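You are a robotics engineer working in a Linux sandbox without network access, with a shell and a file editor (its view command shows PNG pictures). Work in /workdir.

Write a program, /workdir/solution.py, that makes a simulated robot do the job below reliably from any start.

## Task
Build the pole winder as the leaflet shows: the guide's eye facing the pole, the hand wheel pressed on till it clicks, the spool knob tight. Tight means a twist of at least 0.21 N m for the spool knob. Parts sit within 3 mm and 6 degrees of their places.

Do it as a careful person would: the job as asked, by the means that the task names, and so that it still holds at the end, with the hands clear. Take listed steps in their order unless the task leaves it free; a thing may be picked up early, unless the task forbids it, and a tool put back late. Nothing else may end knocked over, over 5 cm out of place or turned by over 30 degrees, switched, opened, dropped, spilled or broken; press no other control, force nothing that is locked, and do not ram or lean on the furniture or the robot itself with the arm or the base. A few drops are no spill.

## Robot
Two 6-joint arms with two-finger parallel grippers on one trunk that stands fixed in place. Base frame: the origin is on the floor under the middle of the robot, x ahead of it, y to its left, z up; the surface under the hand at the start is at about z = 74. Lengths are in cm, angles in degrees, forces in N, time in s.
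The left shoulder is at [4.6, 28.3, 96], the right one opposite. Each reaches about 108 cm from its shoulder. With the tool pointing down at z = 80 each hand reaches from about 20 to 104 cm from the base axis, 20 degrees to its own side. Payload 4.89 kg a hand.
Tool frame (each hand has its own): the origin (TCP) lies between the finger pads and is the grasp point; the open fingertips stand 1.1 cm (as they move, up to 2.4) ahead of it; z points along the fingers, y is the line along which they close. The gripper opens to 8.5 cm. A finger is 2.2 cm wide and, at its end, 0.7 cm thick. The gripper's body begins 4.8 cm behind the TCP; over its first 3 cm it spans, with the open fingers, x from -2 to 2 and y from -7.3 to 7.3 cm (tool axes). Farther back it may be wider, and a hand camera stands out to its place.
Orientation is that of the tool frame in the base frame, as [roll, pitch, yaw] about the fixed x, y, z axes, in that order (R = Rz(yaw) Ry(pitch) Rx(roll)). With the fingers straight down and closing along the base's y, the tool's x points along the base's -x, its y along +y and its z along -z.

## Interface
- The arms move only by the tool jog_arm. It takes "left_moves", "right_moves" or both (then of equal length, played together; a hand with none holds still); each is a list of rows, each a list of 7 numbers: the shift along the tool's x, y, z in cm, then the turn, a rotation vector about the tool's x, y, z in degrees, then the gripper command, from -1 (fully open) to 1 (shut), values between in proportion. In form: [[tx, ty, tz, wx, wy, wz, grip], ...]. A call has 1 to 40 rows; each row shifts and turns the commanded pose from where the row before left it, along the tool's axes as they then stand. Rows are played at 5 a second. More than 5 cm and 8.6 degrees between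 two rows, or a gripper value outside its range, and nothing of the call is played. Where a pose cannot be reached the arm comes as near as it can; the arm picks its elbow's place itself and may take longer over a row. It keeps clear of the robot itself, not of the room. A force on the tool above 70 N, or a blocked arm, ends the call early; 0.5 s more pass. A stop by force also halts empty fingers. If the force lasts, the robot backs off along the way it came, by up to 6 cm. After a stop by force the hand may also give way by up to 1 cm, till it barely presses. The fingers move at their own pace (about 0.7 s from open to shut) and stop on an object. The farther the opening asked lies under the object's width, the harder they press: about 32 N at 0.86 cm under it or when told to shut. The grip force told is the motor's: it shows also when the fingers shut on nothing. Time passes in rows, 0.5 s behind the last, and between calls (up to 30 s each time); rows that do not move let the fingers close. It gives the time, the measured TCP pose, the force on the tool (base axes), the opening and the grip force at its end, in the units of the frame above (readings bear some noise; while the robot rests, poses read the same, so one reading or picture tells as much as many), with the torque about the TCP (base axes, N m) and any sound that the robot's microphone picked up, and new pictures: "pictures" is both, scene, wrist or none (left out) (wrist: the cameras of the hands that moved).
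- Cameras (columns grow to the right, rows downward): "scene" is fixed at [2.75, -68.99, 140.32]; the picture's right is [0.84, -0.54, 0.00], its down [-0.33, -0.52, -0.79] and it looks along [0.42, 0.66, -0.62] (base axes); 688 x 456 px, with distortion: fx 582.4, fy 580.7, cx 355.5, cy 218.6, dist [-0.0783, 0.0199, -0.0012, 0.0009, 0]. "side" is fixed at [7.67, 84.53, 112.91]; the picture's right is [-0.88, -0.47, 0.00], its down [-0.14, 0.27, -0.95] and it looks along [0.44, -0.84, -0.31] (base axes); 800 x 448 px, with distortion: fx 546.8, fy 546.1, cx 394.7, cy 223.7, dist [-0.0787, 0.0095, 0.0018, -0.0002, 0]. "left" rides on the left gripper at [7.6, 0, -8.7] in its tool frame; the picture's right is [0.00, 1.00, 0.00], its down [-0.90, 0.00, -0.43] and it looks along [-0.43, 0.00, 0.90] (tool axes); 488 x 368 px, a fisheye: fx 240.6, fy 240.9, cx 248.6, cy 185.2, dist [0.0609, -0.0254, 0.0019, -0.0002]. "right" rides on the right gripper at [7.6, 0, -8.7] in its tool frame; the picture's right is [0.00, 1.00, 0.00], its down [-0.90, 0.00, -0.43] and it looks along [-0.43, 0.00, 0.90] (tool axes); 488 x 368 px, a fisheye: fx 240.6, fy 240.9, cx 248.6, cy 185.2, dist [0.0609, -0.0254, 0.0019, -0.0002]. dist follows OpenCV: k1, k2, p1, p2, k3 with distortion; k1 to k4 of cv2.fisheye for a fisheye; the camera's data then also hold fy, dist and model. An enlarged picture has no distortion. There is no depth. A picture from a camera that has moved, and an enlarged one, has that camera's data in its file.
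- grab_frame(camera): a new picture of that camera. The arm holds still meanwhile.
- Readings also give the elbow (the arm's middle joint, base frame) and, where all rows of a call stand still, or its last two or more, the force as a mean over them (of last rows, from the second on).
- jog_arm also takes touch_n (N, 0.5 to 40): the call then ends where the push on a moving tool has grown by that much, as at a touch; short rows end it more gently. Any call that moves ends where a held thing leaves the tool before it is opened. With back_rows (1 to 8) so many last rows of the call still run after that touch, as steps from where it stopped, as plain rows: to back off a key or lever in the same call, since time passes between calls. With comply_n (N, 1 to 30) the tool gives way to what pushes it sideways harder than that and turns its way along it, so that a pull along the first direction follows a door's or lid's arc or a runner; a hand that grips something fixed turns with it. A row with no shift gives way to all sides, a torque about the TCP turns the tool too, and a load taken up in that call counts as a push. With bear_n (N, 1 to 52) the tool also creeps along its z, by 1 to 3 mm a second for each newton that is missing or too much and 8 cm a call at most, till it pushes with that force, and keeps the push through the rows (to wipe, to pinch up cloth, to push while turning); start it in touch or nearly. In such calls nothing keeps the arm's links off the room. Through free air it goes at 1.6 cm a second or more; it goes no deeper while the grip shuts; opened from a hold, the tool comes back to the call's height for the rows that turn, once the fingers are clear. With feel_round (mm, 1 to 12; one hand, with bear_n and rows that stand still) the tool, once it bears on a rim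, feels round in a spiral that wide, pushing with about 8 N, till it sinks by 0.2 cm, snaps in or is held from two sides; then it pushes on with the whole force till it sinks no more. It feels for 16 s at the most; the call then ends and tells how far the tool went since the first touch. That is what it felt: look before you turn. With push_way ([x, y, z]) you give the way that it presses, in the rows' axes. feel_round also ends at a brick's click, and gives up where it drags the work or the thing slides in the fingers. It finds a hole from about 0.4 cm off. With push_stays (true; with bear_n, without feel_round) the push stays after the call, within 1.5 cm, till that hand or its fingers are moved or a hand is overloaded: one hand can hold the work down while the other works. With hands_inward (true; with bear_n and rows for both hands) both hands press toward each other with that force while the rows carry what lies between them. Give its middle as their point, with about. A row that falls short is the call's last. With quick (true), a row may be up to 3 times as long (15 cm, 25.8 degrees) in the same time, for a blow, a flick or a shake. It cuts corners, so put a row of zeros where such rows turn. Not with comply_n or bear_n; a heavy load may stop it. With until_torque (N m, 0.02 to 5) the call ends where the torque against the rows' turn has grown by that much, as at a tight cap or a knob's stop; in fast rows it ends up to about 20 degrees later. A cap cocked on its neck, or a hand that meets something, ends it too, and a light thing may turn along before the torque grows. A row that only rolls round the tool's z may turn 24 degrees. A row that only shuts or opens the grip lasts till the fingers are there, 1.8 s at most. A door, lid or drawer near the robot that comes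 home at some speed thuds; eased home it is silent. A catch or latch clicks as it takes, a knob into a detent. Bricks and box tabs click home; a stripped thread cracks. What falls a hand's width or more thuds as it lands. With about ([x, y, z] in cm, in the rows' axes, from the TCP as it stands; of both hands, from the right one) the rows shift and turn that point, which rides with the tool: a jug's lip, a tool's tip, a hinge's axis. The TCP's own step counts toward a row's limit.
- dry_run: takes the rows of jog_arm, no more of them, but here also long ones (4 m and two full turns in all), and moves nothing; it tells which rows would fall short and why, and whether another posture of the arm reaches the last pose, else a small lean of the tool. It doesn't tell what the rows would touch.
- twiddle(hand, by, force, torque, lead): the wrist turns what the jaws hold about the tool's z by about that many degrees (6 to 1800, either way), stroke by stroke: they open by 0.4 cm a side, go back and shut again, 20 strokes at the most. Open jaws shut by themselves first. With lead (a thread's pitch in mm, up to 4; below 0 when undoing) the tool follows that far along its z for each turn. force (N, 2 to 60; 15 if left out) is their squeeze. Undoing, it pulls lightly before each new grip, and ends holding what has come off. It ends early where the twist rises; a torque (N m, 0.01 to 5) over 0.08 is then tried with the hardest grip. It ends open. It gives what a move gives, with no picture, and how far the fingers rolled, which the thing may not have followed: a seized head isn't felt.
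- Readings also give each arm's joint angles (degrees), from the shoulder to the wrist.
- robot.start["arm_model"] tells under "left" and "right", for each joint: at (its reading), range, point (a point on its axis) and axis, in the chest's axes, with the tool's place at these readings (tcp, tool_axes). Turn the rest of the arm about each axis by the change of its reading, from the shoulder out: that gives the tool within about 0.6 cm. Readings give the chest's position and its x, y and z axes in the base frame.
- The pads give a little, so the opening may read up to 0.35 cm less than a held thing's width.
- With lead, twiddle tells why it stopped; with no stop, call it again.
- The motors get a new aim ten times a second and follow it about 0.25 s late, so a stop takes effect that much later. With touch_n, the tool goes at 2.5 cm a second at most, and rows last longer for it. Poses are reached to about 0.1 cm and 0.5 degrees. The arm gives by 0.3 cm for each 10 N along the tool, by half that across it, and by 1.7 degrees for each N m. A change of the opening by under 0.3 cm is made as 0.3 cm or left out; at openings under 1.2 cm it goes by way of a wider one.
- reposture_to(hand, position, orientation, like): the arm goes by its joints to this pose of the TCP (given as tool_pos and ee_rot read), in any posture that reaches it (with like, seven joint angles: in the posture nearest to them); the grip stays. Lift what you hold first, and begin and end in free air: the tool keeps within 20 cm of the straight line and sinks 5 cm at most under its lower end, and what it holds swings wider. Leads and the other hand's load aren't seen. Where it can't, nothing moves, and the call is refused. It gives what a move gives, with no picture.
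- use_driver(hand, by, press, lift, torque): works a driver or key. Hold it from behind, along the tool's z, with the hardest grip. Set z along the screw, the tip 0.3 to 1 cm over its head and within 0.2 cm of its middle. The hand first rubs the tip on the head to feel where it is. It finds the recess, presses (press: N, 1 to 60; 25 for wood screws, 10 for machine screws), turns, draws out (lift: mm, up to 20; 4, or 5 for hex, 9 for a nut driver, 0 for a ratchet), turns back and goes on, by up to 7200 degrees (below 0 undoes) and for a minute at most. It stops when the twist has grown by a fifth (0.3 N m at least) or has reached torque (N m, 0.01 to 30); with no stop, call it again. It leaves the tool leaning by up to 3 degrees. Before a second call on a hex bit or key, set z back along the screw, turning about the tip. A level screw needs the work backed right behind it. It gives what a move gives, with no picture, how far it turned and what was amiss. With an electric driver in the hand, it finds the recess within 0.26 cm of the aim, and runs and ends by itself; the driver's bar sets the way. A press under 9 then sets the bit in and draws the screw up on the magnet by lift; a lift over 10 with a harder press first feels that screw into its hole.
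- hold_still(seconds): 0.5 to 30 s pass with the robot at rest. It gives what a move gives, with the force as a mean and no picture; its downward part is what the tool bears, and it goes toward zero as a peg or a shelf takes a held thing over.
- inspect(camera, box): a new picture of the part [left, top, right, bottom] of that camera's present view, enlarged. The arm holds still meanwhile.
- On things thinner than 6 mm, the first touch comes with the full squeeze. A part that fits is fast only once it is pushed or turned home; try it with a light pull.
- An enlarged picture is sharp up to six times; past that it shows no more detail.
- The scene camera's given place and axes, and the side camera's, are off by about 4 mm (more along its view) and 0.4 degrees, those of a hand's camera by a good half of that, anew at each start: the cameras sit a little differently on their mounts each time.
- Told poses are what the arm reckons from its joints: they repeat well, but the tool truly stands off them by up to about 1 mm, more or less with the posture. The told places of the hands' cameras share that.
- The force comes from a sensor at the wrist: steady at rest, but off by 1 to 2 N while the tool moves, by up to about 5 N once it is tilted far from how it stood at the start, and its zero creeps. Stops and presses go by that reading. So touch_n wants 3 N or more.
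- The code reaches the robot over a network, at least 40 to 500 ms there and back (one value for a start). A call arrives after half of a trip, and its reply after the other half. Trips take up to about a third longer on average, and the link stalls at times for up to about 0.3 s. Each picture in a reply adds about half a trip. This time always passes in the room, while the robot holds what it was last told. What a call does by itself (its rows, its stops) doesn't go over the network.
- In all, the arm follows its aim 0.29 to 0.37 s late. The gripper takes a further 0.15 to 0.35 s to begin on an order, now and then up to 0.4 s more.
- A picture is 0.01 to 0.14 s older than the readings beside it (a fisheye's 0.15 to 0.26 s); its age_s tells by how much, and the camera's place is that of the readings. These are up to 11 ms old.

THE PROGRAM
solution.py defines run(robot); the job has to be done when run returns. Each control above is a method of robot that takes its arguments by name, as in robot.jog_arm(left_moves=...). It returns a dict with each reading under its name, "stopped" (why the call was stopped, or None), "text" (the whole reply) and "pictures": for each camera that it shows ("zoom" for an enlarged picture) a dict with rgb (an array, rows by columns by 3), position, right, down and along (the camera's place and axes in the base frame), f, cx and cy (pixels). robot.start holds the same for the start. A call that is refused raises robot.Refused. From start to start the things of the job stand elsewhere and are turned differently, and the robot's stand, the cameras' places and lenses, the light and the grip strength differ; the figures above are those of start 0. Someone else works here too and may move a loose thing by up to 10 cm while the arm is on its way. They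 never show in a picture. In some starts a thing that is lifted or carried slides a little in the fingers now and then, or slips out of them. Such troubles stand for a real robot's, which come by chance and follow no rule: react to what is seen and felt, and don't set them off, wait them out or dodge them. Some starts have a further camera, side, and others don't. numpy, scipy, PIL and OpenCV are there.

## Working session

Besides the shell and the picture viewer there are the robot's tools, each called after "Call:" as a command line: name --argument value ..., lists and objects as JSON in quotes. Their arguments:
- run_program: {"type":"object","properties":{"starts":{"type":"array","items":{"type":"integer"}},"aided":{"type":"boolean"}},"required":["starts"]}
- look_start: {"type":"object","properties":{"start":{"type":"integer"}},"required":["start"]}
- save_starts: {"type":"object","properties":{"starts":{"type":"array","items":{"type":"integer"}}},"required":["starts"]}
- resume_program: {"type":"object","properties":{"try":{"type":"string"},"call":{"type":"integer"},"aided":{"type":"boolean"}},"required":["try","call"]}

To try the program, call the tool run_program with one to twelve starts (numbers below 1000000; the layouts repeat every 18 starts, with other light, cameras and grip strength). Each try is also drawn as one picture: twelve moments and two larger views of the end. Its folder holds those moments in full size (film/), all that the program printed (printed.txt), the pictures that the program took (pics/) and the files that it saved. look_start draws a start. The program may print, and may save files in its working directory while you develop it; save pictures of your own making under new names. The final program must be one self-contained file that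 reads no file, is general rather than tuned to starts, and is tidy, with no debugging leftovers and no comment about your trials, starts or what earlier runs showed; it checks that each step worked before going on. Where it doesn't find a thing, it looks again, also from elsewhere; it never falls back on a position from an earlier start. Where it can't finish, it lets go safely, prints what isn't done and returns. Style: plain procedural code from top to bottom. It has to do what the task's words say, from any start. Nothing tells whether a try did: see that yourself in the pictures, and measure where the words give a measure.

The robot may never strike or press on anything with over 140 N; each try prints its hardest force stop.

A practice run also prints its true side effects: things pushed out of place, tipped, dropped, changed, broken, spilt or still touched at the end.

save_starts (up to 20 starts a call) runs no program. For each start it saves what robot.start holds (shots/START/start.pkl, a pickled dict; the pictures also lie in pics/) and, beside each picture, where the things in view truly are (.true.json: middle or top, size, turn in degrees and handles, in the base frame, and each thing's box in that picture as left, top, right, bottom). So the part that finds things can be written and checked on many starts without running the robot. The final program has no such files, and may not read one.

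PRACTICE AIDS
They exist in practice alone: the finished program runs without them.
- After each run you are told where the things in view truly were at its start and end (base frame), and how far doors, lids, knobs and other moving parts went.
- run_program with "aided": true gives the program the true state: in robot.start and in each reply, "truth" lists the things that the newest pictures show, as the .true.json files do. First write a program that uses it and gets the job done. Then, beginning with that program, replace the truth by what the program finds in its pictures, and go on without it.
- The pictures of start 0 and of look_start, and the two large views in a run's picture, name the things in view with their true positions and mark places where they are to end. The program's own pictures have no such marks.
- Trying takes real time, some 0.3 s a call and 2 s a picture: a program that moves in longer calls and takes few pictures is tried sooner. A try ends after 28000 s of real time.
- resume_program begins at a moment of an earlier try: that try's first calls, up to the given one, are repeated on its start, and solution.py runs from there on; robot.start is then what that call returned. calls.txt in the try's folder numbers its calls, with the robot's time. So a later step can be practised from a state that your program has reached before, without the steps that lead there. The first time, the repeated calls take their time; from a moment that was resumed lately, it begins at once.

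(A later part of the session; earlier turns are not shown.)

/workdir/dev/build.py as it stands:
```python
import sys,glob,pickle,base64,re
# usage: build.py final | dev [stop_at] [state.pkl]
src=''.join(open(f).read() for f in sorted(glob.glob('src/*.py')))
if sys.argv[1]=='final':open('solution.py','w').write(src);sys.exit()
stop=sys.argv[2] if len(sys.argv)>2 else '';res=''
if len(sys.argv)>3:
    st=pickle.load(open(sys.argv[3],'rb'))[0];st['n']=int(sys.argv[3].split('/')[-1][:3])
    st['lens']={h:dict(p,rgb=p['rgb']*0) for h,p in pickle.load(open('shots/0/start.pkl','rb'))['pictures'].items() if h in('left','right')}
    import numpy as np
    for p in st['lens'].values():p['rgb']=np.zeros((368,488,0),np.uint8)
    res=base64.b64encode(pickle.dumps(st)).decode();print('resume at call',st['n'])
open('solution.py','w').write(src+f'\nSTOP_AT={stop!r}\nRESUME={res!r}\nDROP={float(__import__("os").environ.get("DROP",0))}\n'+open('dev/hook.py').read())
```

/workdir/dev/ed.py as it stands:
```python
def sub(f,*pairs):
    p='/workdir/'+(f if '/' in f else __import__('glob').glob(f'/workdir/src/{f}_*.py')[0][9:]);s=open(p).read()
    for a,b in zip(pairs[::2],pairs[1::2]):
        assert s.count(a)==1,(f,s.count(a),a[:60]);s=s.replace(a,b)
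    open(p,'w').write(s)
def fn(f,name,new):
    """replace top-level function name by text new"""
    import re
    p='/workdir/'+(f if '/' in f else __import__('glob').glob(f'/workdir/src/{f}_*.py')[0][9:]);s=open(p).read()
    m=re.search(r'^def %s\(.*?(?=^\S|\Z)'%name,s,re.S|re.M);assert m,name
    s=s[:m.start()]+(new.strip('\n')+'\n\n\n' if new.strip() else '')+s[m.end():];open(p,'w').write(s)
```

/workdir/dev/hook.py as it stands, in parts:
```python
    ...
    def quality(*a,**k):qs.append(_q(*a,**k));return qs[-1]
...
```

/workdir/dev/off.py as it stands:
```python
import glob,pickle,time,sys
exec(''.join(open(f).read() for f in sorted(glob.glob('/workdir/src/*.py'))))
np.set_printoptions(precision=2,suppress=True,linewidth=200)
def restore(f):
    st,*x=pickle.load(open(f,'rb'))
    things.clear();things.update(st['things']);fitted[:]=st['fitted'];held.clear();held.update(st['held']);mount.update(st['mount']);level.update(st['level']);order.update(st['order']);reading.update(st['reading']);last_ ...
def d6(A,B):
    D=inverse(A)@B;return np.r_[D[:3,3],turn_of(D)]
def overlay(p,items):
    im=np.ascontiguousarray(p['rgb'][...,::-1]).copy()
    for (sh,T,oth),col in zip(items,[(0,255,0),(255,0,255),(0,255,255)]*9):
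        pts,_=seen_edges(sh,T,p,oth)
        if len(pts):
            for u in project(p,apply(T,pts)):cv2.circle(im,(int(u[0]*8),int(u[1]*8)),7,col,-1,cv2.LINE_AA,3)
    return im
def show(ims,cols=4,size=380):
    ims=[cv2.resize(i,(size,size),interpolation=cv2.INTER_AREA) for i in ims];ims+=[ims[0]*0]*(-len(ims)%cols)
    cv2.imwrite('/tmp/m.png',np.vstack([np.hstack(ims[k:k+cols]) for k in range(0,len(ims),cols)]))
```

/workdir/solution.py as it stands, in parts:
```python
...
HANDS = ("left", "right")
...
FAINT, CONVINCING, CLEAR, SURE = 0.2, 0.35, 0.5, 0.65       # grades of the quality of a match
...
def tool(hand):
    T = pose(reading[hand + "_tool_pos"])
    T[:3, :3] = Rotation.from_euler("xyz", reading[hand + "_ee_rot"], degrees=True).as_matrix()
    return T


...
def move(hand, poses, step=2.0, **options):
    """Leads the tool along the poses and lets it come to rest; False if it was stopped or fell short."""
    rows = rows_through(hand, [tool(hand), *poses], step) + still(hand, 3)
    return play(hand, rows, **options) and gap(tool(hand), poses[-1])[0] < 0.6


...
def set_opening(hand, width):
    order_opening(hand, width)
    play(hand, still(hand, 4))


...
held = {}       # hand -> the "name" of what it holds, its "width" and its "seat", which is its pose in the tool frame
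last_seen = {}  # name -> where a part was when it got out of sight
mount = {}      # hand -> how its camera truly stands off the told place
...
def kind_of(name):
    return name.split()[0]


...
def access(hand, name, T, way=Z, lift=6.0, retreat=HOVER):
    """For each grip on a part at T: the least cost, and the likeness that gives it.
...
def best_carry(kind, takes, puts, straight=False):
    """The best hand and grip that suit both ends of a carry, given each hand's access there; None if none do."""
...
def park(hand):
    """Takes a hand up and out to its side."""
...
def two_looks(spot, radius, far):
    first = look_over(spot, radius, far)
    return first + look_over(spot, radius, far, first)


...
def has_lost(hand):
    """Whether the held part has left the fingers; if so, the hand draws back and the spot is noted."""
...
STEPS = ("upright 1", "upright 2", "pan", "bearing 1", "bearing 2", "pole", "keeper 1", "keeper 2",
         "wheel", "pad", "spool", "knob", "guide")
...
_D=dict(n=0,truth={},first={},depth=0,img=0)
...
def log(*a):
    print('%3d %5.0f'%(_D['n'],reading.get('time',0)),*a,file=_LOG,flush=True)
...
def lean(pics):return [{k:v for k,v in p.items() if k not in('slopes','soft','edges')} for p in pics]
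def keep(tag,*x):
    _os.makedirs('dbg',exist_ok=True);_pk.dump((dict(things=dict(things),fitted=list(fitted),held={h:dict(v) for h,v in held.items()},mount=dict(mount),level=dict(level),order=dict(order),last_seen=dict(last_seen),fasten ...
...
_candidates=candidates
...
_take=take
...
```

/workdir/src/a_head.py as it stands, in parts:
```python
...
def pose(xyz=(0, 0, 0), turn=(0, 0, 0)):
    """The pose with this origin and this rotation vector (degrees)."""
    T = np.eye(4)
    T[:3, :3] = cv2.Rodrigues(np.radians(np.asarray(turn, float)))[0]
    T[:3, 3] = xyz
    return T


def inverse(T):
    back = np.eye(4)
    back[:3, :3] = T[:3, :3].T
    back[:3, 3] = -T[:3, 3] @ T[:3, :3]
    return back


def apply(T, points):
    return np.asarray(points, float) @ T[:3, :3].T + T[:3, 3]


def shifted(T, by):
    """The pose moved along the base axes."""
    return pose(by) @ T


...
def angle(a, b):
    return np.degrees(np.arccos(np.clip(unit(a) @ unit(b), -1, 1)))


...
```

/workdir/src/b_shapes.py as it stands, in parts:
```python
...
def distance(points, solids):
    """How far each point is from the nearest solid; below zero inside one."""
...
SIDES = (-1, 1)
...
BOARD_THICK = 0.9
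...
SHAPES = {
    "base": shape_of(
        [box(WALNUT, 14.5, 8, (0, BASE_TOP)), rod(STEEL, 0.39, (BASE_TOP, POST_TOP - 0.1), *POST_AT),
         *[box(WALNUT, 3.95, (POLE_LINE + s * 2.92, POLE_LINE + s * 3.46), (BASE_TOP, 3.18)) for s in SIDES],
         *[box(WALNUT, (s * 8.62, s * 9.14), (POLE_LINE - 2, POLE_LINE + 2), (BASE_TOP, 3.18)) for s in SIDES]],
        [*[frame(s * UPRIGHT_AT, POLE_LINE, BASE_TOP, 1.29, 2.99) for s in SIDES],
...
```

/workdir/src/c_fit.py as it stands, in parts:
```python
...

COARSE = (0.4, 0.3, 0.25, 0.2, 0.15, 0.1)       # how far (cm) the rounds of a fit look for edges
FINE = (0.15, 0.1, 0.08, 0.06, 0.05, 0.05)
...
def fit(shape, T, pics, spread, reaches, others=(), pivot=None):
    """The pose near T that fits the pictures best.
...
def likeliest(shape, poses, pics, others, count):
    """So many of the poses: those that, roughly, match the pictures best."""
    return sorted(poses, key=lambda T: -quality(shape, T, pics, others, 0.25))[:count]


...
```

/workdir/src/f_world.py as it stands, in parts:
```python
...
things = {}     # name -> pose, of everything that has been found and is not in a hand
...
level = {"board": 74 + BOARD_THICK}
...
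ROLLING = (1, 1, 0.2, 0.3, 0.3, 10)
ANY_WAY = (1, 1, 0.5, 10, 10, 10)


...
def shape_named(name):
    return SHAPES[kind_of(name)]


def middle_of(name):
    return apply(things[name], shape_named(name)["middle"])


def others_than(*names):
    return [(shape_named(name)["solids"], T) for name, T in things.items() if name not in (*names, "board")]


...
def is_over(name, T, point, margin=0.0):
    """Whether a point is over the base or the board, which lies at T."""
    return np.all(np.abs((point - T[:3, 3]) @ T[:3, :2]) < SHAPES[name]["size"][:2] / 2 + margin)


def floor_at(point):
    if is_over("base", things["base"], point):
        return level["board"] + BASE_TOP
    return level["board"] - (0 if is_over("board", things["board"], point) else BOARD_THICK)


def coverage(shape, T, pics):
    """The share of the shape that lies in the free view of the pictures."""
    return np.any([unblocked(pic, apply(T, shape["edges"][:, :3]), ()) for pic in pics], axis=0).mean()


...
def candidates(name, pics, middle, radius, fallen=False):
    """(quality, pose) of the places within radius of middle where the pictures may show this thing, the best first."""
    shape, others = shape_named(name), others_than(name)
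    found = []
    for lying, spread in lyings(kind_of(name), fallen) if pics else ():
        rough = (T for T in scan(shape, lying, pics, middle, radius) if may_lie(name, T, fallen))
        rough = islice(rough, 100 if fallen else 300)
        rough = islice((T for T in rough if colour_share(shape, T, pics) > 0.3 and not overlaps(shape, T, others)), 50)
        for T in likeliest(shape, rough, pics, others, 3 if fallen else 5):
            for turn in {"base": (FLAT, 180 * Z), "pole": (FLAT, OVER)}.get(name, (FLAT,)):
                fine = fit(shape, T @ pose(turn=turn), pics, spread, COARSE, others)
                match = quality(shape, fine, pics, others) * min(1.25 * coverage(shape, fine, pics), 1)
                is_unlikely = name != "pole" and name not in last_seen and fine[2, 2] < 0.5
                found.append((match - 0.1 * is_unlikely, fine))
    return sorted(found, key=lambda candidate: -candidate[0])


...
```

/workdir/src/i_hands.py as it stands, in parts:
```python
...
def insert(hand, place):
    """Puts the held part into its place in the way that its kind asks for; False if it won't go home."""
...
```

View /tmp/m.png

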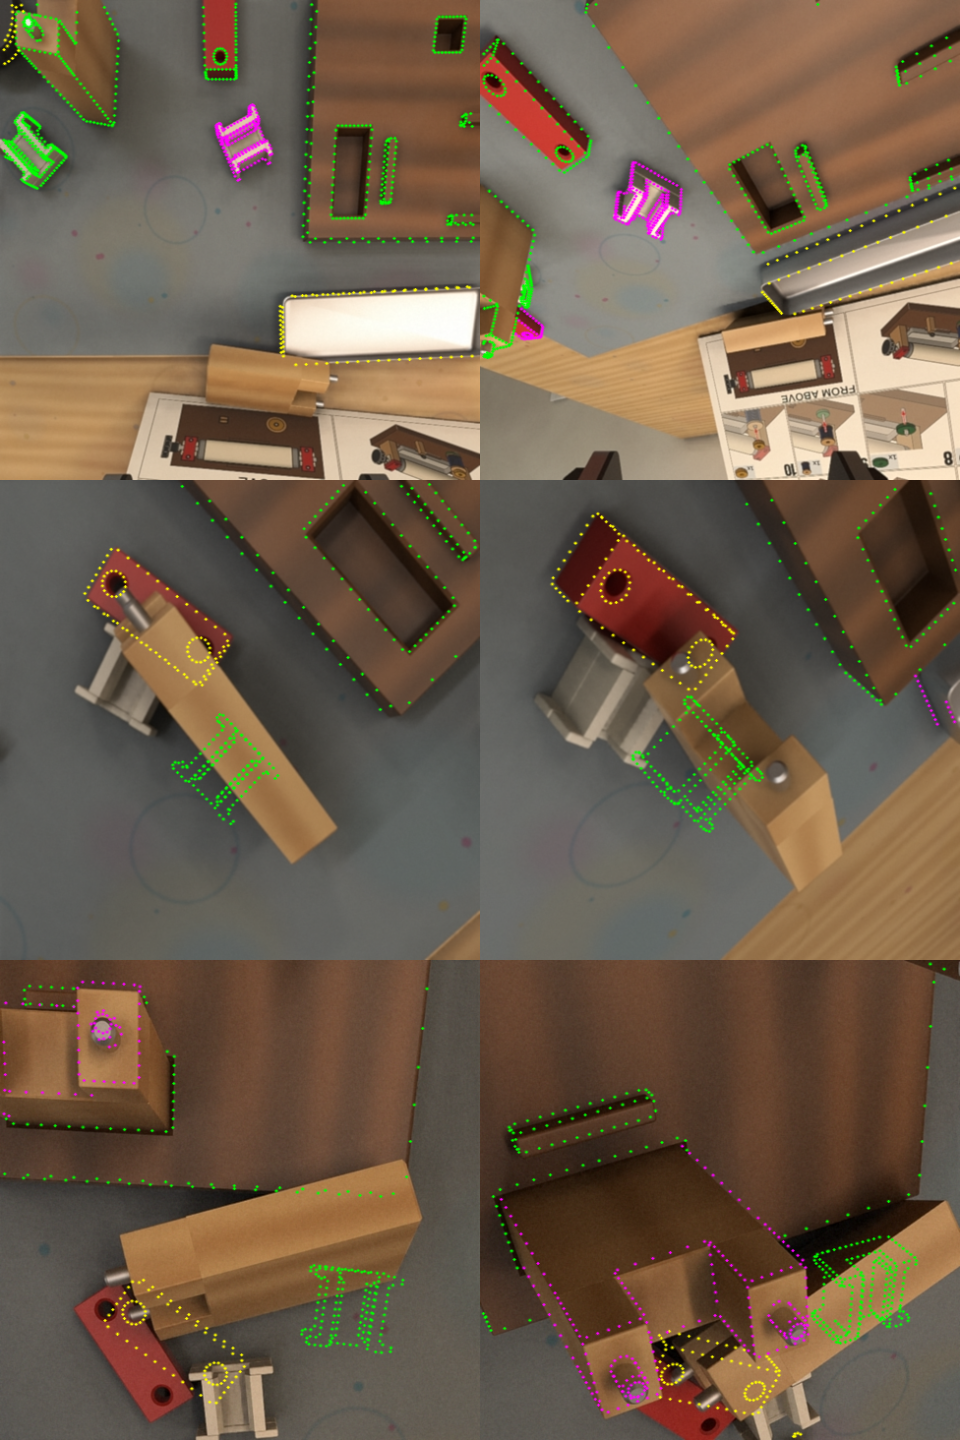

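```bash
cd /workdir && for d in runs/019_* runs/020_* runs/021_* runs/022_*; do awk -v d=$d '/DROPPED/{dr=NR} /PLAN/{p=$4" "$5} /NOT holding/{ if(NR-dr>1 && NR-l>3) print d,p,$0; l=NR} /SLIP/{print d,p,$0} /  sight q/{ s=$0; gsub(/.*slip \[/,"",s); gsub(/\].*/,"",s); n=split(s,a," "); if (a[1]^2+a[3]^2>0.25||a[4]^2>25) print d,p,$0}' $d/log.txt; done | cut -c6-150
```

```text
019_start39 pad ('left', 259   824    NOT holding 3.6 0.5
019_start41 bearing 1 120   382    NOT holding 0.0 13.6
019_start41 pad ('left', 302   893    NOT holding 3.6 0.1
019_start45 pad ('left', 286   811   sight q 0.79 2 slip [-0.23 -0.14  0.45 -0.52] w 3.67
019_start45 pad ('left', 297   852   sight q 0.67 2 slip [-0.14 -0.05 -0.25  8.21] w 3.67
019_start45 knob ('left', 388  1188   sight q 0.49 2 slip [  0.41   0.02   0.34 -11.35] w 3.17
019_start45 guide ('left', 451  1540   sight q 0.69 2 slip [-0.31 -0.08  0.98 -0.84] w 1.65
019_start45 guide ('left', 481  1653   sight q 0.61 2 slip [-0.67  0.1   0.45 13.68] w 1.61
019_start52 bearing 2 166   474    NOT holding 0.0 23.8
020_start55 pan ('left', 101   315   sight q 0.56 3 slip [ 3.59 -0.05 -0.14  0.64] w 5.61
020_start55 bearing 1 139   398    NOT holding 0.0 18.8
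020_start55 bearing 1 161   454   sight q 0.58 3 slip [ 0.11 -0.17 -0.34 -7.24] w 2.97
020_start55 bearing 1 250   654   sight q 0.53 3 slip [ 0.16 -0.11 -0.26 12.51] w 2.97
020_start55 bearing 1 292   747   sight q 0.78 3 slip [-0.82 -0.24  0.88 71.49] w 2.97
020_start55 keeper 2 394  1018    NOT holding 0.0 26.9
020_start55 pad ('left', 472  1228    NOT holding 3.52 0.2
020_start56 pad ('left', 309   817    NOT holding 3.52 0.1
020_start56 pad ('left', 341   905    NOT holding 3.76 0.7
020_start57 keeper 2 220   610    NOT holding 0.0 32.4
020_start61 knob ('left', 359  1125    NOT holding 0.0 22.3
020_start63 keeper 1 301   834   sight q 0.90 3 slip [-0.05  0.09  0.73 -0.17] w 5.61
020_start68 knob ('left', 302   938   sight q 0.88 3 slip [-0.25 -0.03 -0.4  15.02] w 3.18
020_start68 knob ('left', 330  1255    NOT holding 0.0 28.3
020_start70 pad ('left', 310   868   sight q 0.65 3 slip [ 0.3  -0.01 -0.15 -5.25] w 3.64
021_start72 bearing 2 140   410    NOT holding 0.0 29.1
021_start72 pole ('left', 210   609   sight q 0.68 2 slip [-0.3  -0.07  0.48  0.13] w 4.91
021_start72 pad ('left', 324   928    NOT holding 4.47 0.0
021_start76 pole ('left', 193   566   sight q 0.70 2 slip [-0.   -0.09  0.51  0.3 ] w 4.92
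021_start76 spool ('left', 338   957    NOT holding 2.13 2.2
021_start78 pad ('left', 306   918    NOT holding 4.48 0.0
021_start78 pad ('left', 324   973    NOT holding 3.6 1.4
021_start80 pan ('left',  90   297    NOT holding 0.29 27.0
021_start81 pad ('left', 357  1030    NOT holding 3.58 1.3
021_start82 spool ('left', 320   872    NOT holding 0.0 21.8
021_start83 knob ('left', 385  1330    NOT holding 0.0 31.3
021_start83 knob ('left', 416  1475    NOT holding 0.0 31.3
021_start83 knob ('left', 442  1541   sight q 0.79 2 slip [-0.19  0.08  0.58  6.16] w 3.16
021_start83 knob ('left', 447  1580    NOT holding 0.0 25.6
021_start83 knob ('left', 477  1752    NOT holding 0.0 30.6
021_start83 knob ('left', 508  1918    NOT holding 0.0 31.2
021_start84 pole ('left', 197   550   sight q 0.69 2 slip [-0.01  0.05  0.8  -0.17] w 4.95
022_start100 pad ('left', 421  1245    NOT holding 3.6 1.0
022_start101 bearing 1 119   367    NOT holding 0.0 24.2
022_start101 pad ('left', 406  1253   sight q 0.64 2 slip [ 0.2  -0.01  0.06 -5.28] w 3.56
022_start104 upright 2 113   330   SLIP q 0.63 1 slip [-0.06  0.07  2.31  1.34] w 5.6
022_start104 pole ('left', 226   627   sight q 0.73 2 slip [ 0.07  0.05  0.76 -0.14] w 4.96
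022_start104 keeper 2 264   729    NOT holding 4.52 1.8
022_start92 upright 1  45   131    NOT holding 2.64 1.9
022_start92 upright 1  69   202   sight q 0.79 2 slip [-0.01 -0.07  0.57  0.91] w 5.61
022_start95 upright 1  48   145   SLIP q 0.73 1 slip [  1.98   0.06   1.95 -13.71] w 5.6
```

```bash
cd /workdir && export OMP_NUM_THREADS=1 && cat > /tmp/e.py <<'E'
import sys;sys.path.insert(0,'dev')
from ed import *
fn('f','may_lie','''
def unrest(name, T):
    """By how much a thing at this pose would float over the table, the board and the base, or be sunk in them."""
    points = apply(T, shape_named(name)["edges"][:, :3])
    clear = [distance(apply(inverse(things[under]), points), SHAPES[under]["solids"]) for under in ("board", "base")]
    return abs(np.min([*clear, points[:, 2] - level["board"] + BOARD_THICK]))


def may_lie(name, T, fallen):
    """Whether a thing may be found so. As laid out, all is on the board, and askew only on the board's edge;
    a fallen part rests on something before the leaflet."""
    if "board" not in things:
        return name == "base" or is_over("board", T, middle_of("base"), -4)
    board, points = things["board"], apply(T, shape_named(name)["edges"][::5, :3])
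    middle = points.mean(0)
    if fallen:
        rests = name == "pole" or abs(points[:, 2].min() - floor_at(middle)) < 1.2
        return rests and apply(inverse(board), middle)[1] < 19
    is_level = np.abs(T[2, :3]).max() > 0.99
    return is_over("board", board, middle, 3) and (is_level or not is_over("board", board, middle, -2.5))


def belief(name, T, pics):
    """How well the pictures and the way it would rest bear out that a thing is at this pose."""
    shape = shape_named(name)
    match = quality(shape, T, pics, others_than(name)) * min(1.25 * coverage(shape, T, pics), 1)
    if name in ("base", "board", "pole"):
        return match
    is_unlikely = name not in last_seen and T[2, 2] < 0.5
    return match - 0.1 * is_unlikely - 0.4 * np.clip(unrest(name, T) - 0.2, 0, 0.3)


def lean_about(name, match, T, pics):
    """The belief in, and the pose of, a fallen part after trying other ways in which it may lean on something."""
    shape, others = shape_named(name), others_than(name)
    turns = [pose(turn=s * by * axis) for axis in np.eye(3) for by in (22, 45) for s in SIDES]
    shifts = [pose(s * 0.7 * axis) for axis in np.eye(3) for s in SIDES]
    for _ in range(4):
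        starts = [T @ pose(shape["middle"]) @ change @ pose(-shape["middle"]) for change in turns + shifts]
        starts += [shifted(start, Z) for start in starts]
        fits = [fit(shape, start, pics, LEANING_ON, WIDE, others) for start in likeliest(shape, starts, pics, others, 12)]
        best = max(((belief(name, fine, pics), fine) for fine in fits), key=lambda candidate: candidate[0])
        if best[0] < match + 0.02:
            break
        match, T = best
    return match, T
''')
sub('f','ANY_WAY = (1, 1, 0.5, 10, 10, 10)','ANY_WAY = (1, 1, 0.5, 10, 10, 10)\nLEANING_ON = (1, 1, 1, 20, 20, 20)')
sub('c','COARSE = (0.4, 0.3, 0.25, 0.2, 0.15, 0.1)       # how far (cm) the rounds of a fit look for edges','WIDE = (0.8, 0.6, 0.45, 0.3, 0.2, 0.15, 0.1)    # how far (cm) the rounds of a fit look for edges\nCOARSE = (0.4, 0.3, 0.25, 0.2, 0.15, 0.1)')
sub('f','''                match = quality(shape, fine, pics, others) * min(1.25 * coverage(shape, fine, pics), 1)
                is_unlikely = name != "pole" and name not in last_seen and fine[2, 2] < 0.5
                found.append((match - 0.1 * is_unlikely, fine))
''','''                found.append((belief(name, fine, pics), fine))
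''')
E
python /tmp/e.py; cat > /tmp/a.py <<'E'
exec(open('dev/off.py').read())
ims=[]
for f,name in [('runs/022_start90/dbg/055_candupright1.pkl','upright 1'),('runs/022_start91/dbg/087_candupright2.pkl','upright 2'),('runs/022_start91/dbg/091_candupright2.pkl','upright 2'),('runs/022_start92/dbg/095_candupright2.pkl','upright 2'),('runs/022_start92/dbg/099_candupright2.pkl','upright 2')]:
    pics,mid,r,fl=restore(f);print(f,len(pics),mid,r)
    c=candidates(name,pics,mid,r,fl);seen=[];res=[]
    for q,T in c:
        m=apply(T,shape_named(name)['middle'])
        if any(np.linalg.norm(m-o)<2 for o in seen):continue
        seen.append(m);t=time.time();q2,T2=lean_about(name,q,T,pics);res.append((q2,T2))
        print('  %.2f'%q,m,'-> %.2f'%q2,apply(T2,shape_named(name)['middle']),T2[2,:3],'%.0fs'%(time.time()-t))
        if len(seen)==5:break
    T=max(res,key=lambda x:x[0])[1]
    for p in pics[:2]:ims.append(overlay(p,[(shape_named(name),T,others_than(name))]))
show(ims,4,300)
E
python /tmp/a.py
```

```text
runs/022_start90/dbg/055_candupright1.pkl 2 [ 59.27 -18.49  75.02] 20
  0.39 [ 67.02 -16.2   76.2 ] -> 0.60 [ 67.05 -16.08  76.74] [-0.73  0.68 -0.  ] 4s
  0.35 [ 65.72 -26.73  78.  ] -> 0.40 [ 65.64 -26.72  77.99] [-0.16  0.98 -0.07] 5s
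  0.33 [ 67.56 -26.84  76.12] -> 0.38 [ 67.5  -27.12  77.45] [-0.64  0.76 -0.14] 4s
  0.28 [ 69.29 -15.19  75.01] -> 0.39 [ 69.47 -15.22  76.26] [-0.88 -0.47 -0.02] 4s
  0.26 [ 65.86 -13.38  80.49] -> 0.26 [ 65.86 -13.38  80.49] [-0.02 -0.01  1.  ] 2s
runs/022_start91/dbg/087_candupright2.pkl 2 [ 82.17 -14.43  74.96] 20
  0.49 [ 77.   -13.87  77.51] -> 0.68 [ 76.39 -13.96  78.98] [-0.    0.95 -0.32] 4s
  0.34 [ 92.48 -18.    76.17] -> 0.38 [ 92.57 -16.33  76.44] [-0.98  0.18 -0.03] 4s
  0.33 [76.23 -6.22 78.95] -> 0.33 [76.23 -6.22 78.95] [-1.   -0.02  0.03] 2s
  0.29 [ 92.45 -21.94  76.2 ] -> 0.42 [ 92.52 -23.28  76.53] [-0.85 -0.52 -0.07] 7s
  0.29 [ 90.73 -10.95  77.91] -> 0.40 [ 90.48 -10.37  77.81] [-0.21  0.98  0.  ] 5s
runs/022_start91/dbg/091_candupright2.pkl 2 [ 77.   -13.87  77.51] 3
  0.44 [ 76.26 -13.77  77.84] -> 0.51 [ 75.99 -13.72  77.88] [-0.03  0.63 -0.78] 5s
  0.34 [ 78.67 -14.03  77.23] -> 0.45 [ 76.95 -13.87  78.74] [-0.03  0.99  0.15] 6s
  0.27 [ 78.15 -14.1   80.53] -> 0.36 [ 77.21 -13.99  80.58] [ 0.01 -0.71  0.7 ] 6s
  0.27 [ 73.87 -13.59  80.45] -> 0.34 [ 73.41 -13.59  80.76] [0.03 0.42 0.91] 6s
  0.25 [ 75.93 -13.88  80.38] -> 0.42 [ 76.01 -13.88  81.18] [0.01 0.42 0.91] 6s
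runs/022_start92/dbg/095_candupright2.pkl 2 [ 58.71 -13.52  74.99] 20
  0.44 [ 49.66 -15.72  76.63] -> 0.44 [ 49.66 -15.72  76.63] [-0.04  1.    0.02] 2s
  0.38 [ 47.46 -11.97  80.2 ] -> 0.38 [ 47.46 -11.97  80.2 ] [-0.09  1.    0.02] 2s
  0.32 [47.68 -8.01 80.36] -> 0.34 [47.61 -8.02 80.33] [-0.66  0.75 -0.01] 4s
  0.31 [ 48.03 -13.48  74.35] -> 0.42 [ 48.14 -13.38  72.48] [-1.   -0.08 -0.06] 5s
  0.28 [ 67.67 -18.87  76.35] -> 0.33 [ 67.67 -16.54  76.33] [-0.99 -0.11 -0.02] 4s
runs/022_start92/dbg/099_candupright2.pkl 2 [ 49.66 -15.72  76.63] 3
  0.34 [ 48.78 -14.6   77.93] -> 0.77 [ 48.93 -15.04  78.25] [0.4  0.92 0.06] 5s
  0.26 [ 49.16 -16.03  76.55] -> 0.38 [ 48.41 -15.95  75.95] [-0.05  0.85 -0.52] 4s
  0.20 [ 50.76 -13.24  77.57] -> 0.29 [ 49.51 -13.55  78.08] [-0.11  0.9  -0.42] 7s
  0.10 [ 49.16 -15.2   74.67] -> 0.78 [ 48.93 -15.04  78.26] [-0.4  -0.92  0.05] 9s
  0.07 [ 46.25 -12.66  80.63] -> 0.19 [ 45.56 -12.52  81.66] [-0.08 -0.57  0.82] 4s
```

```bash
cd /workdir && cat > dev/dropmode.py <<'E'

def build():
    r=np.random.default_rng(int(abs(mount['left'][0,3])*1e7))
    names=[n for n in STEPS];r.shuffle(names)
    names=[n for n in names if n.startswith('upr')]+[n for n in names if not n.startswith('upr')]
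    for name in names:
        if name not in things:continue
        ok=False
        for go in range(2):
            if name not in things:break
            for h in HANDS:park(h)
            takes={h:access(h,name,things[name]) for h in HANDS}
            if name in('wheel','pad','spool','knob','guide') or 1:plan=best_carry(kind_of(name),takes,takes)
            if not plan:log('no plan',name);break
            was=middle_of(name);h=plan['hand']
            ok=_take(name,plan,CONVINCING)
            if ok:break
        if not ok:continue
        before=[dict(t) for t in _D['truth']]
        a=r.uniform(0,6.28);T=tool(h).copy();T[:3,:3]=pose(turn=r.uniform(0,14)*np.array([np.cos(a),np.sin(a),0]))[:3,:3]@T[:3,:3]
        T=shifted(T,(r.uniform(-2,2),r.uniform(-2,2),r.choice([0,0,6])))
        move(h,[T]);set_opening(h,held[h]['width']+1);has_lost(h);held.pop(h,None)
        near=last_seen.get(name,was)
        first=two_looks(near,16,36)
        k={'pole':'wrapped pole','wheel':'hand wheel','pad':'felt brake pad','spool':'twine spool','knob':'spool knob','guide':'twine guide','pan':'drip pan'}.get(name,kind_of(name))
        tr=[t for t in _D['truth'] if t['name']==k]
        twins=[middle_of(n) for n in things if kind_of(n)==kind_of(name)]
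        if len(tr)==2 and twins:tr=[max(tr,key=lambda t:np.linalg.norm(np.array(t['centre'])-twins[0]))]
        elif len(tr)==1 and twins and np.linalg.norm(np.array(tr[0]['centre'])-twins[0])<1:tr=[]
        if not tr:log('DROP',name,'not in truth');keep('drop'+name,name,near,lean(first),[],None,_D['truth']);continue
        t=tr[0];c=np.array(t['centre']);sh=shape_named(name)
        closer=two_looks(c,sh['size'].max()/2+3,32) if c[2]>70 else []
        log('DROP',name,'moved %.1f'%np.linalg.norm((c-near)[:2]),c,t['tilt'])
        keep('drop'+name,name,near,lean(first),lean(closer),t,_D['truth'])
        cs=_candidates(name,closer,c,2,True)
        things[name]=cs[0][1] if cs else pose(c)@pose(-sh['middle'])
    for h in HANDS:park(h)
E
python dev/build.py dev && cat dev/dropmode.py >> solution.py && python -c "import ast;ast.parse(open('solution.py').read())"
```

```text
(no output)
```

Call:
run_program --starts '[108,110,111,113,115,118,121,124]' --aided true

```text
start 108: the program ran to its end; ended at 858 s after 292 calls; force stops 0; side effects: none; picture: runs/023_start108/film.png
truly, at the start (base frame, cm): winder base middle [47.5, 1.0, 79.8], turned -90.0 degrees; drip pan middle [62.3, -6.7, 75.9], turned 93.0 degrees; upright middle [58.0, -21.0, 80.3], turned 170.0 degrees; bearing middle [48.8, -18.3, 76.0], turned 115.0 degrees; keeper middle [41.5, -20.0, 75.6], turned -90.0 degrees; upright middle [44.3, -28.9, 80.3], turned -99.0 degrees; bearing middle [49.3, -34.4, 76.0], turned 42.0 degrees; keeper middle [53.5, -40.1, 75.6], turned -109.0 degrees; wrapped pole middle [60.8, 27.3, 77.9], turned 0.0 degrees; felt brake pad middle [42.0, 38.1, 75.4], turned -136.0 degrees; twine spool middle [52.0, 31.2, 77.6], turned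 59.0 degrees; twine guide middle [48.5, 23.5, 79.3], turned -90.0 degrees; hand wheel middle [41.5, -36.0, 76.3], turned -90.0 degrees; spool knob middle [53.4, 40.9, 75.7], turned -128.0 degrees; winder board middle [50.0, 1.0, 74.4], turned -90.0 degrees; winder leaflet middle [80.0, -7.2, 87.3], turned -96.0 degrees
truly, at the end (base frame, cm): winder base middle [47.5, 1.0, 79.8], turned -90.0 degrees; drip pan middle [64.1, -5.6, 75.9], turned 112.0 degrees; upright middle [58.3, -13.0, 77.2], turned -179.0 degrees; bearing middle [48.2, -18.1, 76.0], turned 115.0 degrees; keeper middle [41.6, -20.0, 75.6], turned -90.0 degrees; upright middle [56.1, -27.2, 77.7], turned -85.0 degrees; bearing middle [51.5, -34.9, 76.0], turned 46.0 degrees; keeper middle [60.2, -38.9, 75.6], turned -107.0 degrees; wrapped pole middle [60.6, 29.2, 77.9], turned 0.0 degrees; felt brake pad middle [42.3, 37.6, 75.4], turned -138.0 degrees; twine spool middle [52.7, 29.5, 77.6], turned 61.0 degrees; twine guide middle [47.2, 28.9, 75.8], turned -93.0 degrees; hand wheel middle [43.2, -35.6, 76.3], turned -90.0 degrees; spool knob middle [48.2, 43.6, 75.7], turned -62.0 degrees
Not done: upright 1, upright 2, pan, bearing 1, bearing 2, pole, keeper 1, keeper 2, wheel, pad, spool, knob, guide

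start 110: the program ran to its end; ended at 807 s after 297 calls; force stops 0; side effects: none; picture: runs/023_start110/film.png
truly, at the start (base frame, cm): winder base middle [47.0, 2.2, 79.8], turned 87.0 degrees; drip pan middle [61.7, -2.4, 75.9], turned -90.0 degrees; upright middle [58.8, -16.4, 80.3], turned -103.0 degrees; bearing middle [52.6, -17.0, 76.0], turned 84.0 degrees; keeper middle [45.5, -18.3, 75.6], turned 52.0 degrees; upright middle [51.1, -33.8, 80.3], turned -104.0 degrees; bearing middle [47.8, -25.9, 76.0], turned -7.0 degrees; keeper middle [62.3, -39.0, 75.6], turned 7.0 degrees; wrapped pole middle [61.1, 27.4, 77.9], turned 0.0 degrees; felt brake pad middle [41.3, 30.9, 75.4], turned -97.0 degrees; twine spool middle [35.9, 41.0, 77.6], turned 162.0 degrees; twine guide middle [48.8, 23.6, 79.3], turned -90.0 degrees; hand wheel middle [42.0, -37.7, 76.3], turned 8.0 degrees; spool knob middle [42.6, 40.5, 75.7], turned -115.0 degrees; pole rest middle [60.8, 28.1, 75.7], turned -90.0 degrees; winder board middle [50.2, 1.2, 74.4], turned -90.0 degrees
truly, at the end (base frame, cm): winder base middle [47.0, 2.2, 79.8], turned 87.0 degrees; drip pan middle [60.2, -2.8, 75.9], turned -90.0 degrees; upright middle [51.6, -13.8, 77.8], turned -93.0 degrees; bearing middle [48.9, -20.1, 76.4], turned 137.0 degrees; keeper middle [44.0, -19.6, 75.6], turned 32.0 degrees; upright middle [49.2, -45.1, 75.6], turned 90.0 degrees; bearing middle [49.8, -27.7, 76.0], turned -8.0 degrees; keeper middle [61.6, -41.3, 75.6], turned 6.0 degrees; wrapped pole middle [62.5, 28.5, 77.9], turned -170.0 degrees; felt brake pad middle [40.4, 30.5, 75.4], turned -92.0 degrees; twine spool middle [37.3, 37.9, 77.6], turned 179.0 degrees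; twine guide middle [54.1, 22.8, 75.7], turned -90.0 degrees; hand wheel middle [39.1, -39.8, 76.7], turned -1.0 degrees; spool knob middle [41.2, 39.5, 75.7], turned -111.0 degrees
Not done: upright 1, upright 2, pan, bearing 1, bearing 2, pole, keeper 1, keeper 2, wheel, pad, spool, knob, guide

start 111: the program ran to its end; ended at 814 s after 292 calls; force stops 0; side effects: pw knob on the floor; pw fork1 was dropped, not set down; pw pan was dropped, not set down; pw knob was dropped, not set down; picture: runs/023_start111/film.png
truly, at the start (base frame, cm): winder base middle [77.9, 3.4, 79.8], turned -135.0 degrees; drip pan middle [85.3, -8.9, 75.9], turned -135.0 degrees; upright middle [70.7, -16.7, 80.3], turned -160.0 degrees; bearing middle [65.7, -12.3, 76.0], turned -115.0 degrees; keeper middle [61.3, -7.7, 75.6], turned -62.0 degrees; upright middle [61.0, -19.3, 80.3], turned 77.0 degrees; bearing middle [58.7, -25.6, 76.0], turned -133.0 degrees; keeper middle [44.6, -22.5, 75.6], turned 30.0 degrees; wrapped pole middle [105.9, 12.5, 77.9], turned -45.0 degrees; felt brake pad middle [84.0, 26.6, 75.4], turned 117.0 degrees; twine spool middle [104.6, 33.5, 77.6], turned -20.0 degrees; twine guide middle [94.5, 18.6, 79.3], turned -135.0 degrees; hand wheel middle [52.2, -20.8, 76.3], turned 32.0 degrees; spool knob middle [97.6, 40.2, 75.7], turned -49.0 degrees; winder board middle [79.6, 1.7, 74.4], turned -135.0 degrees
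truly, at the end (base frame, cm): winder base middle [77.9, 3.5, 79.8], turned -135.0 degrees; drip pan middle [86.4, -8.3, 75.9], turned -134.0 degrees; upright middle [66.4, -8.2, 77.8], turned -135.0 degrees; bearing middle [62.1, -10.0, 76.0], turned -64.0 degrees; keeper middle [60.3, -7.9, 75.6], turned -61.0 degrees; upright middle [70.2, -21.1, 77.7], turned 82.0 degrees; bearing middle [62.4, -21.9, 76.0], turned -148.0 degrees; keeper middle [45.0, -22.7, 75.6], turned 32.0 degrees; wrapped pole middle [107.4, 15.3, 77.9], turned -48.0 degrees; felt brake pad middle [84.9, 24.7, 75.4], turned 122.0 degrees; twine spool middle [103.4, 32.3, 77.6], turned -6.0 degrees; twine guide middle [90.5, 14.6, 77.4], turned -144.0 degrees; hand wheel middle [51.4, -22.9, 76.7], turned 20.0 degrees; spool knob middle [98.5, 17.1, 0.8], turned 119.0 degrees
Not done: upright 1, upright 2, pan, bearing 1, bearing 2, pole, keeper 1, keeper 2, wheel, pad, spool, knob, guide

start 113: the program ran to its end; ended at 712 s after 272 calls; force stops 0; side effects: pw fork0 was dropped, not set down; pw fork1 was dropped, not set down; pw pole was dropped, not set down; picture: runs/023_start113/film.png
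truly, at the start (base frame, cm): winder base middle [37.5, 6.4, 79.8], turned -91.0 degrees; drip pan middle [50.2, -3.5, 75.9], turned -88.0 degrees; upright middle [50.2, -16.8, 80.3], turned -1.0 degrees; bearing middle [45.7, -15.7, 76.0], turned 149.0 degrees; keeper middle [34.8, -14.8, 75.6], turned 145.0 degrees; upright middle [41.6, -33.7, 80.3], turned -79.0 degrees; bearing middle [42.4, -26.4, 76.0], turned 100.0 degrees; keeper middle [50.0, -35.6, 75.6], turned -92.0 degrees; wrapped pole middle [51.1, 32.5, 77.9], turned -1.0 degrees; felt brake pad middle [23.9, 6.0, 75.1], turned 9.0 degrees; twine spool middle [42.6, 36.1, 77.6], turned -70.0 degrees; twine guide middle [38.8, 28.8, 79.3], turned -91.0 degrees; hand wheel middle [35.1, -26.5, 76.3], turned 106.0 degrees; spool knob middle [42.6, 43.2, 75.7], turned -162.0 degrees; winder leaflet middle [70.6, 14.1, 87.3], turned -81.0 degrees; pole rest middle [50.8, 33.2, 75.7], turned -91.0 degrees
truly, at the end (base frame, cm): winder base middle [37.5, 6.4, 79.8], turned -91.0 degrees; drip pan middle [51.7, -2.0, 75.9], turned -90.0 degrees; upright middle [57.2, -16.7, 75.7], turned 179.0 degrees; bearing middle [45.6, -15.1, 76.0], turned 150.0 degrees; keeper middle [32.6, -15.9, 75.6], turned 143.0 degrees; upright middle [49.4, -32.3, 77.7], turned -83.0 degrees; bearing middle [42.1, -29.2, 76.0], turned 98.0 degrees; keeper middle [50.0, -35.6, 75.6], turned -92.0 degrees; wrapped pole middle [50.8, 33.9, 77.9], turned 1.0 degrees; felt brake pad middle [22.6, 5.3, 74.5], turned 4.0 degrees; twine spool middle [41.5, 34.2, 77.6], turned -84.0 degrees; twine guide middle [35.8, 23.8, 75.7], turned 102.0 degrees; hand wheel middle [36.7, -25.1, 76.7], turned 103.0 degrees; spool knob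 middle [43.1, 38.3, 75.7], turned 171.0 degrees; pole rest middle [50.9, 33.2, 75.7], turned -91.0 degrees
Not done: upright 1, upright 2, pan, bearing 1, bearing 2, pole, keeper 1, keeper 2, wheel, pad, spool, knob, guide

start 115: the program ran to its end; ended at 771 s after 287 calls; force stops 0; side effects: none; picture: runs/023_start115/film.png
truly, at the start (base frame, cm): winder base middle [37.5, 11.0, 79.8], turned -90.0 degrees; drip pan middle [51.5, 7.5, 75.9], turned -90.0 degrees; upright middle [50.5, -12.0, 80.3], turned 0.0 degrees; bearing middle [44.2, -12.3, 76.0], turned -164.0 degrees; keeper middle [35.7, -8.6, 75.6], turned 30.0 degrees; upright middle [50.8, -28.6, 80.3], turned 25.0 degrees; bearing middle [37.9, -19.5, 76.0], turned -57.0 degrees; keeper middle [31.5, -17.5, 75.6], turned -90.0 degrees; wrapped pole middle [50.8, 37.3, 77.9], turned 0.0 degrees; felt brake pad middle [25.4, 21.3, 75.4], turned 80.0 degrees; twine spool middle [29.9, 49.9, 77.6], turned -54.0 degrees; twine guide middle [38.5, 33.5, 79.3], turned -90.0 degrees; hand wheel middle [37.7, -30.5, 76.3], turned -17.0 degrees; spool knob middle [41.8, 44.1, 75.7], turned 166.0 degrees; pole rest middle [50.5, 38.0, 75.7], turned -90.0 degrees; winder leaflet middle [73.2, 2.2, 87.3], turned -87.0 degrees
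truly, at the end (base frame, cm): winder base middle [37.5, 11.0, 79.8], turned -90.0 degrees; drip pan middle [50.2, 9.7, 75.9], turned -90.0 degrees; upright middle [48.9, -2.8, 78.8], turned -7.0 degrees; bearing middle [38.5, -11.4, 76.6], turned 39.0 degrees; keeper middle [36.0, -7.3, 75.6], turned 33.0 degrees; upright middle [46.6, -22.9, 77.7], turned 44.0 degrees; bearing middle [39.7, -20.8, 76.0], turned -61.0 degrees; keeper middle [29.7, -18.3, 75.6], turned -90.0 degrees; wrapped pole middle [52.9, 38.2, 77.9], turned 163.0 degrees; felt brake pad middle [20.4, 22.4, 74.5], turned 106.0 degrees; twine spool middle [30.1, 49.8, 77.6], turned -49.0 degrees; twine guide middle [39.4, 33.5, 79.3], turned -94.0 degrees; hand wheel middle [42.5, -41.5, 75.4], turned 96.0 degrees; spool knob middle [47.0, 44.9, 75.7], turned -53.0 degrees; pole rest middle [52.9, 38.9, 75.7], turned -105.0 degrees
Not done: upright 1, upright 2, pan, bearing 1, bearing 2, pole, keeper 1, keeper 2, wheel, pad, spool, knob, guide

start 118: the program ran to its end; ended at 655 s after 263 calls; force stops 0; side effects: pw spool on the floor; picture: runs/023_start118/film.png
truly, at the start (base frame, cm): winder base middle [52.8, -2.8, 79.8], turned -92.0 degrees; drip pan middle [66.7, -6.7, 75.9], turned -92.0 degrees; upright middle [65.5, -20.5, 80.3], turned 73.0 degrees; bearing middle [58.9, -22.6, 76.0], turned -73.0 degrees; keeper middle [46.8, -26.1, 75.6], turned -110.0 degrees; upright middle [53.2, -43.1, 80.3], turned -167.0 degrees; bearing middle [55.7, -34.7, 76.0], turned 92.0 degrees; keeper middle [55.0, -29.5, 75.6], turned -116.0 degrees; wrapped pole middle [66.9, 23.1, 77.9], turned -2.0 degrees; felt brake pad middle [57.1, 36.4, 75.4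], turned 26.0 degrees; twine spool middle [45.3, 37.9, 77.6], turned 74.0 degrees; twine guide middle [54.5, 19.7, 79.3], turned -92.0 degrees; hand wheel middle [64.1, -30.8, 76.3], turned -110.0 degrees; spool knob middle [42.2, 26.9, 75.7], turned 16.0 degrees; pole rest middle [66.6, 23.8, 75.7], turned -92.0 degrees; winder board middle [55.3, -2.8, 74.4], turned -92.0 degrees
truly, at the end (base frame, cm): winder base middle [52.8, -2.8, 79.8], turned -92.0 degrees; drip pan middle [67.4, -7.5, 75.9], turned -88.0 degrees; upright middle [64.9, -27.5, 77.7], turned 74.0 degrees; bearing middle [59.6, -23.8, 76.0], turned -71.0 degrees; keeper middle [47.3, -24.2, 75.6], turned -111.0 degrees; upright middle [50.2, -36.4, 77.7], turned -166.0 degrees; bearing middle [54.6, -34.0, 76.0], turned 97.0 degrees; keeper middle [55.7, -29.7, 76.0], turned -66.0 degrees; wrapped pole middle [65.3, 24.0, 77.9], turned 166.0 degrees; felt brake pad middle [55.2, 37.6, 75.4], turned 27.0 degrees; twine spool middle [48.5, 59.0, 2.1], turned -91.0 degrees; twine guide middle [54.3, 18.9, 79.3], turned -96.0 degrees; hand wheel middle [63.9, -32.1, 76.6], turned -109.0 degrees; spool knob middle [46.1, 23.4, 75.7], turned 11.0 degrees
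Not done: upright 1, upright 2, pan, bearing 1, bearing 2, pole, keeper 1, keeper 2, wheel, pad, spool, knob, guide

start 121: the program ran to its end; ended at 745 s after 268 calls; force stops 0; side effects: none; picture: runs/023_start121/film.png
truly, at the start (base frame, cm): winder base middle [52.0, 1.7, 79.8], turned -89.0 degrees; drip pan middle [67.0, -8.1, 75.9], turned 105.0 degrees; upright middle [61.5, -22.1, 80.3], turned -8.0 degrees; bearing middle [56.7, -19.3, 76.0], turned -89.0 degrees; keeper middle [46.2, -19.4, 75.6], turned -89.0 degrees; upright middle [61.4, -32.1, 80.3], turned 137.0 degrees; bearing middle [61.6, -38.5, 76.0], turned -113.0 degrees; keeper middle [49.0, -29.1, 75.6], turned -127.0 degrees; wrapped pole middle [65.1, 28.1, 77.9], turned 1.0 degrees; felt brake pad middle [39.0, 18.9, 75.3], turned -137.0 degrees; twine spool middle [55.1, 31.2, 77.6], turned 116.0 degrees; twine guide middle [52.8, 24.2, 79.3], turned -89.0 degrees; hand wheel middle [45.0, -37.7, 76.3], turned 164.0 degrees; spool knob middle [44.0, 39.7, 75.7], turned -14.0 degrees; winder board middle [54.5, 1.7, 74.4], turned -89.0 degrees; pole rest middle [64.7, 28.8, 75.7], turned -89.0 degrees
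truly, at the end (base frame, cm): winder base middle [52.0, 1.7, 79.8], turned -89.0 degrees; drip pan middle [65.9, -7.3, 75.9], turned 107.0 degrees; upright middle [52.0, -27.6, 77.0], turned -133.0 degrees; bearing middle [55.1, -16.9, 76.0], turned -132.0 degrees; keeper middle [46.4, -19.6, 75.6], turned -86.0 degrees; upright middle [71.9, -28.7, 75.7], turned 0.0 degrees; bearing middle [62.2, -38.2, 76.0], turned -92.0 degrees; keeper middle [48.8, -29.7, 75.6], turned -133.0 degrees; wrapped pole middle [65.1, 28.2, 77.9], turned -171.0 degrees; felt brake pad middle [37.9, 18.7, 75.0], turned -139.0 degrees; twine spool middle [53.7, 37.4, 77.6], turned 114.0 degrees; twine guide middle [53.3, 19.4, 77.1], turned -99.0 degrees; hand wheel middle [46.2, -36.6, 76.3], turned 165.0 degrees; spool knob middle [45.5, 38.5, 75.7], turned -22.0 degrees
Not done: upright 1, upright 2, pan, bearing 1, bearing 2, pole, keeper 1, keeper 2, wheel, pad, spool, knob, guide

start 124: the program ran to its end; ended at 832 s after 280 calls; force stops 0; side effects: none; picture: runs/023_start124/film.png
truly, at the start (base frame, cm): winder base middle [38.2, 15.0, 79.8], turned 88.0 degrees; drip pan middle [51.4, 6.3, 75.9], turned -92.0 degrees; upright middle [38.1, -12.0, 80.3], turned -160.0 degrees; bearing middle [44.5, -9.0, 76.0], turned -24.0 degrees; keeper middle [30.9, -10.6, 75.6], turned -92.0 degrees; upright middle [49.2, -30.5, 80.3], turned -2.0 degrees; bearing middle [51.5, -15.9, 76.0], turned 73.0 degrees; keeper middle [35.6, -21.3, 75.6], turned 25.0 degrees; wrapped pole middle [51.6, 36.0, 77.9], turned -2.0 degrees; felt brake pad middle [25.1, 19.6, 75.3], turned -78.0 degrees; twine spool middle [37.5, 50.0, 77.6], turned 164.0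 degrees; twine guide middle [39.2, 32.6, 79.3], turned -92.0 degrees; hand wheel middle [32.1, -30.6, 76.3], turned -93.0 degrees; spool knob middle [24.7, 36.8, 75.2], turned 19.0 degrees; winder leaflet middle [71.2, 21.1, 87.3], turned -98.0 degrees; winder board middle [40.0, 10.1, 74.4], turned -92.0 degrees
truly, at the end (base frame, cm): winder base middle [38.2, 15.0, 79.8], turned 88.0 degrees; drip pan middle [48.9, 7.3, 75.9], turned -93.0 degrees; upright middle [41.2, -21.0, 77.7], turned -159.0 degrees; bearing middle [45.7, -9.1, 76.0], turned -22.0 degrees; keeper middle [32.7, -10.0, 75.6], turned -91.0 degrees; upright middle [57.1, -30.7, 75.6], turned 178.0 degrees; bearing middle [50.8, -17.5, 76.0], turned 78.0 degrees; keeper middle [34.9, -22.1, 75.6], turned 25.0 degrees; wrapped pole middle [51.6, 36.3, 77.9], turned -1.0 degrees; felt brake pad middle [26.9, 20.8, 75.4], turned -74.0 degrees; twine spool middle [36.2, 50.7, 77.6], turned 161.0 degrees; twine guide middle [37.2, 33.1, 79.3], turned -91.0 degrees; hand wheel middle [27.4, -21.5, 76.3], turned 175.0 degrees; spool knob middle [24.7, 36.8, 75.2], turned 16.0 degrees; pole rest middle [51.4, 36.8, 75.7], turned -92.0 degrees
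Not done: upright 1, upright 2, pan, bearing 1, bearing 2, pole, keeper 1, keeper 2, wheel, pad, spool, knob, guide
```

```bash
cd /workdir && cat > dev/t_drop.py <<'E'
exec(open('/workdir/dev/off.py').read())
for f in [f for d in sys.argv[1:] for f in sorted(glob.glob(d if d.endswith('pkl') else d+'/dbg/*_drop*.pkl'))]:
    name,near,first,closer,t,truth=restore(f)
    if t is None or not closer:print(f[9:],'gone');continue
    c=np.array(t['centre']);sh=shape_named(name);things.pop(name,None);last_seen[name]=near;t0=time.time()
    mid=lambda T:apply(T,sh['middle']);err=lambda T:np.linalg.norm(mid(T)-c)
    cs=candidates(name,first,near,20,True);seen=[]
    for q,T in cs:
        if not any(np.linalg.norm(mid(T)-mid(o))<3 for _,o in seen):seen.append((q,T))
    rank=[k for k,(q,T) in enumerate(seen) if err(T)<3];rank=rank[0] if rank else -1
    out='%s tilt %d rank %d q %.2f/%.2f'%(f[14:-4].replace('/dbg/',' ').replace('_drop',' '),t['tilt'],rank,seen[rank][0] if rank>=0 else 0,max([q for q,T in seen if err(T)>=3]+[0]))
    cs=candidates(name,closer,mid(seen[rank][1]) if rank>=0 else c,3,True)
    q,T=cs[0] if cs else (0,None)
    if T is not None:
        q2,T2=lean_about(name,q,T,closer+first) if q<.7 else (q,T)
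        out+=' | close %.2f e%.1f | lean %.2f e%.1f tilt %.0f'%(q,err(T),q2,err(T2),angle(T2[:3,2],Z))
        pickle.dump((q2,T2),open(f[:-4]+'.fit','wb'))
    print(out,'%.0fs'%(time.time()-t0),flush=True)
E
export OMP_NUM_THREADS=1; (python dev/t_drop.py runs/023_start1{08,10,11,13} > /tmp/d1.txt 2>&1 &) ; timeout 570 python dev/t_drop.py runs/023_start1{15,18,21,24} > /tmp/d2.txt 2>&1; wc -l /tmp/d?.txt
```

```text
  44 /tmp/d1.txt
  47 /tmp/d2.txt
  91 total
```

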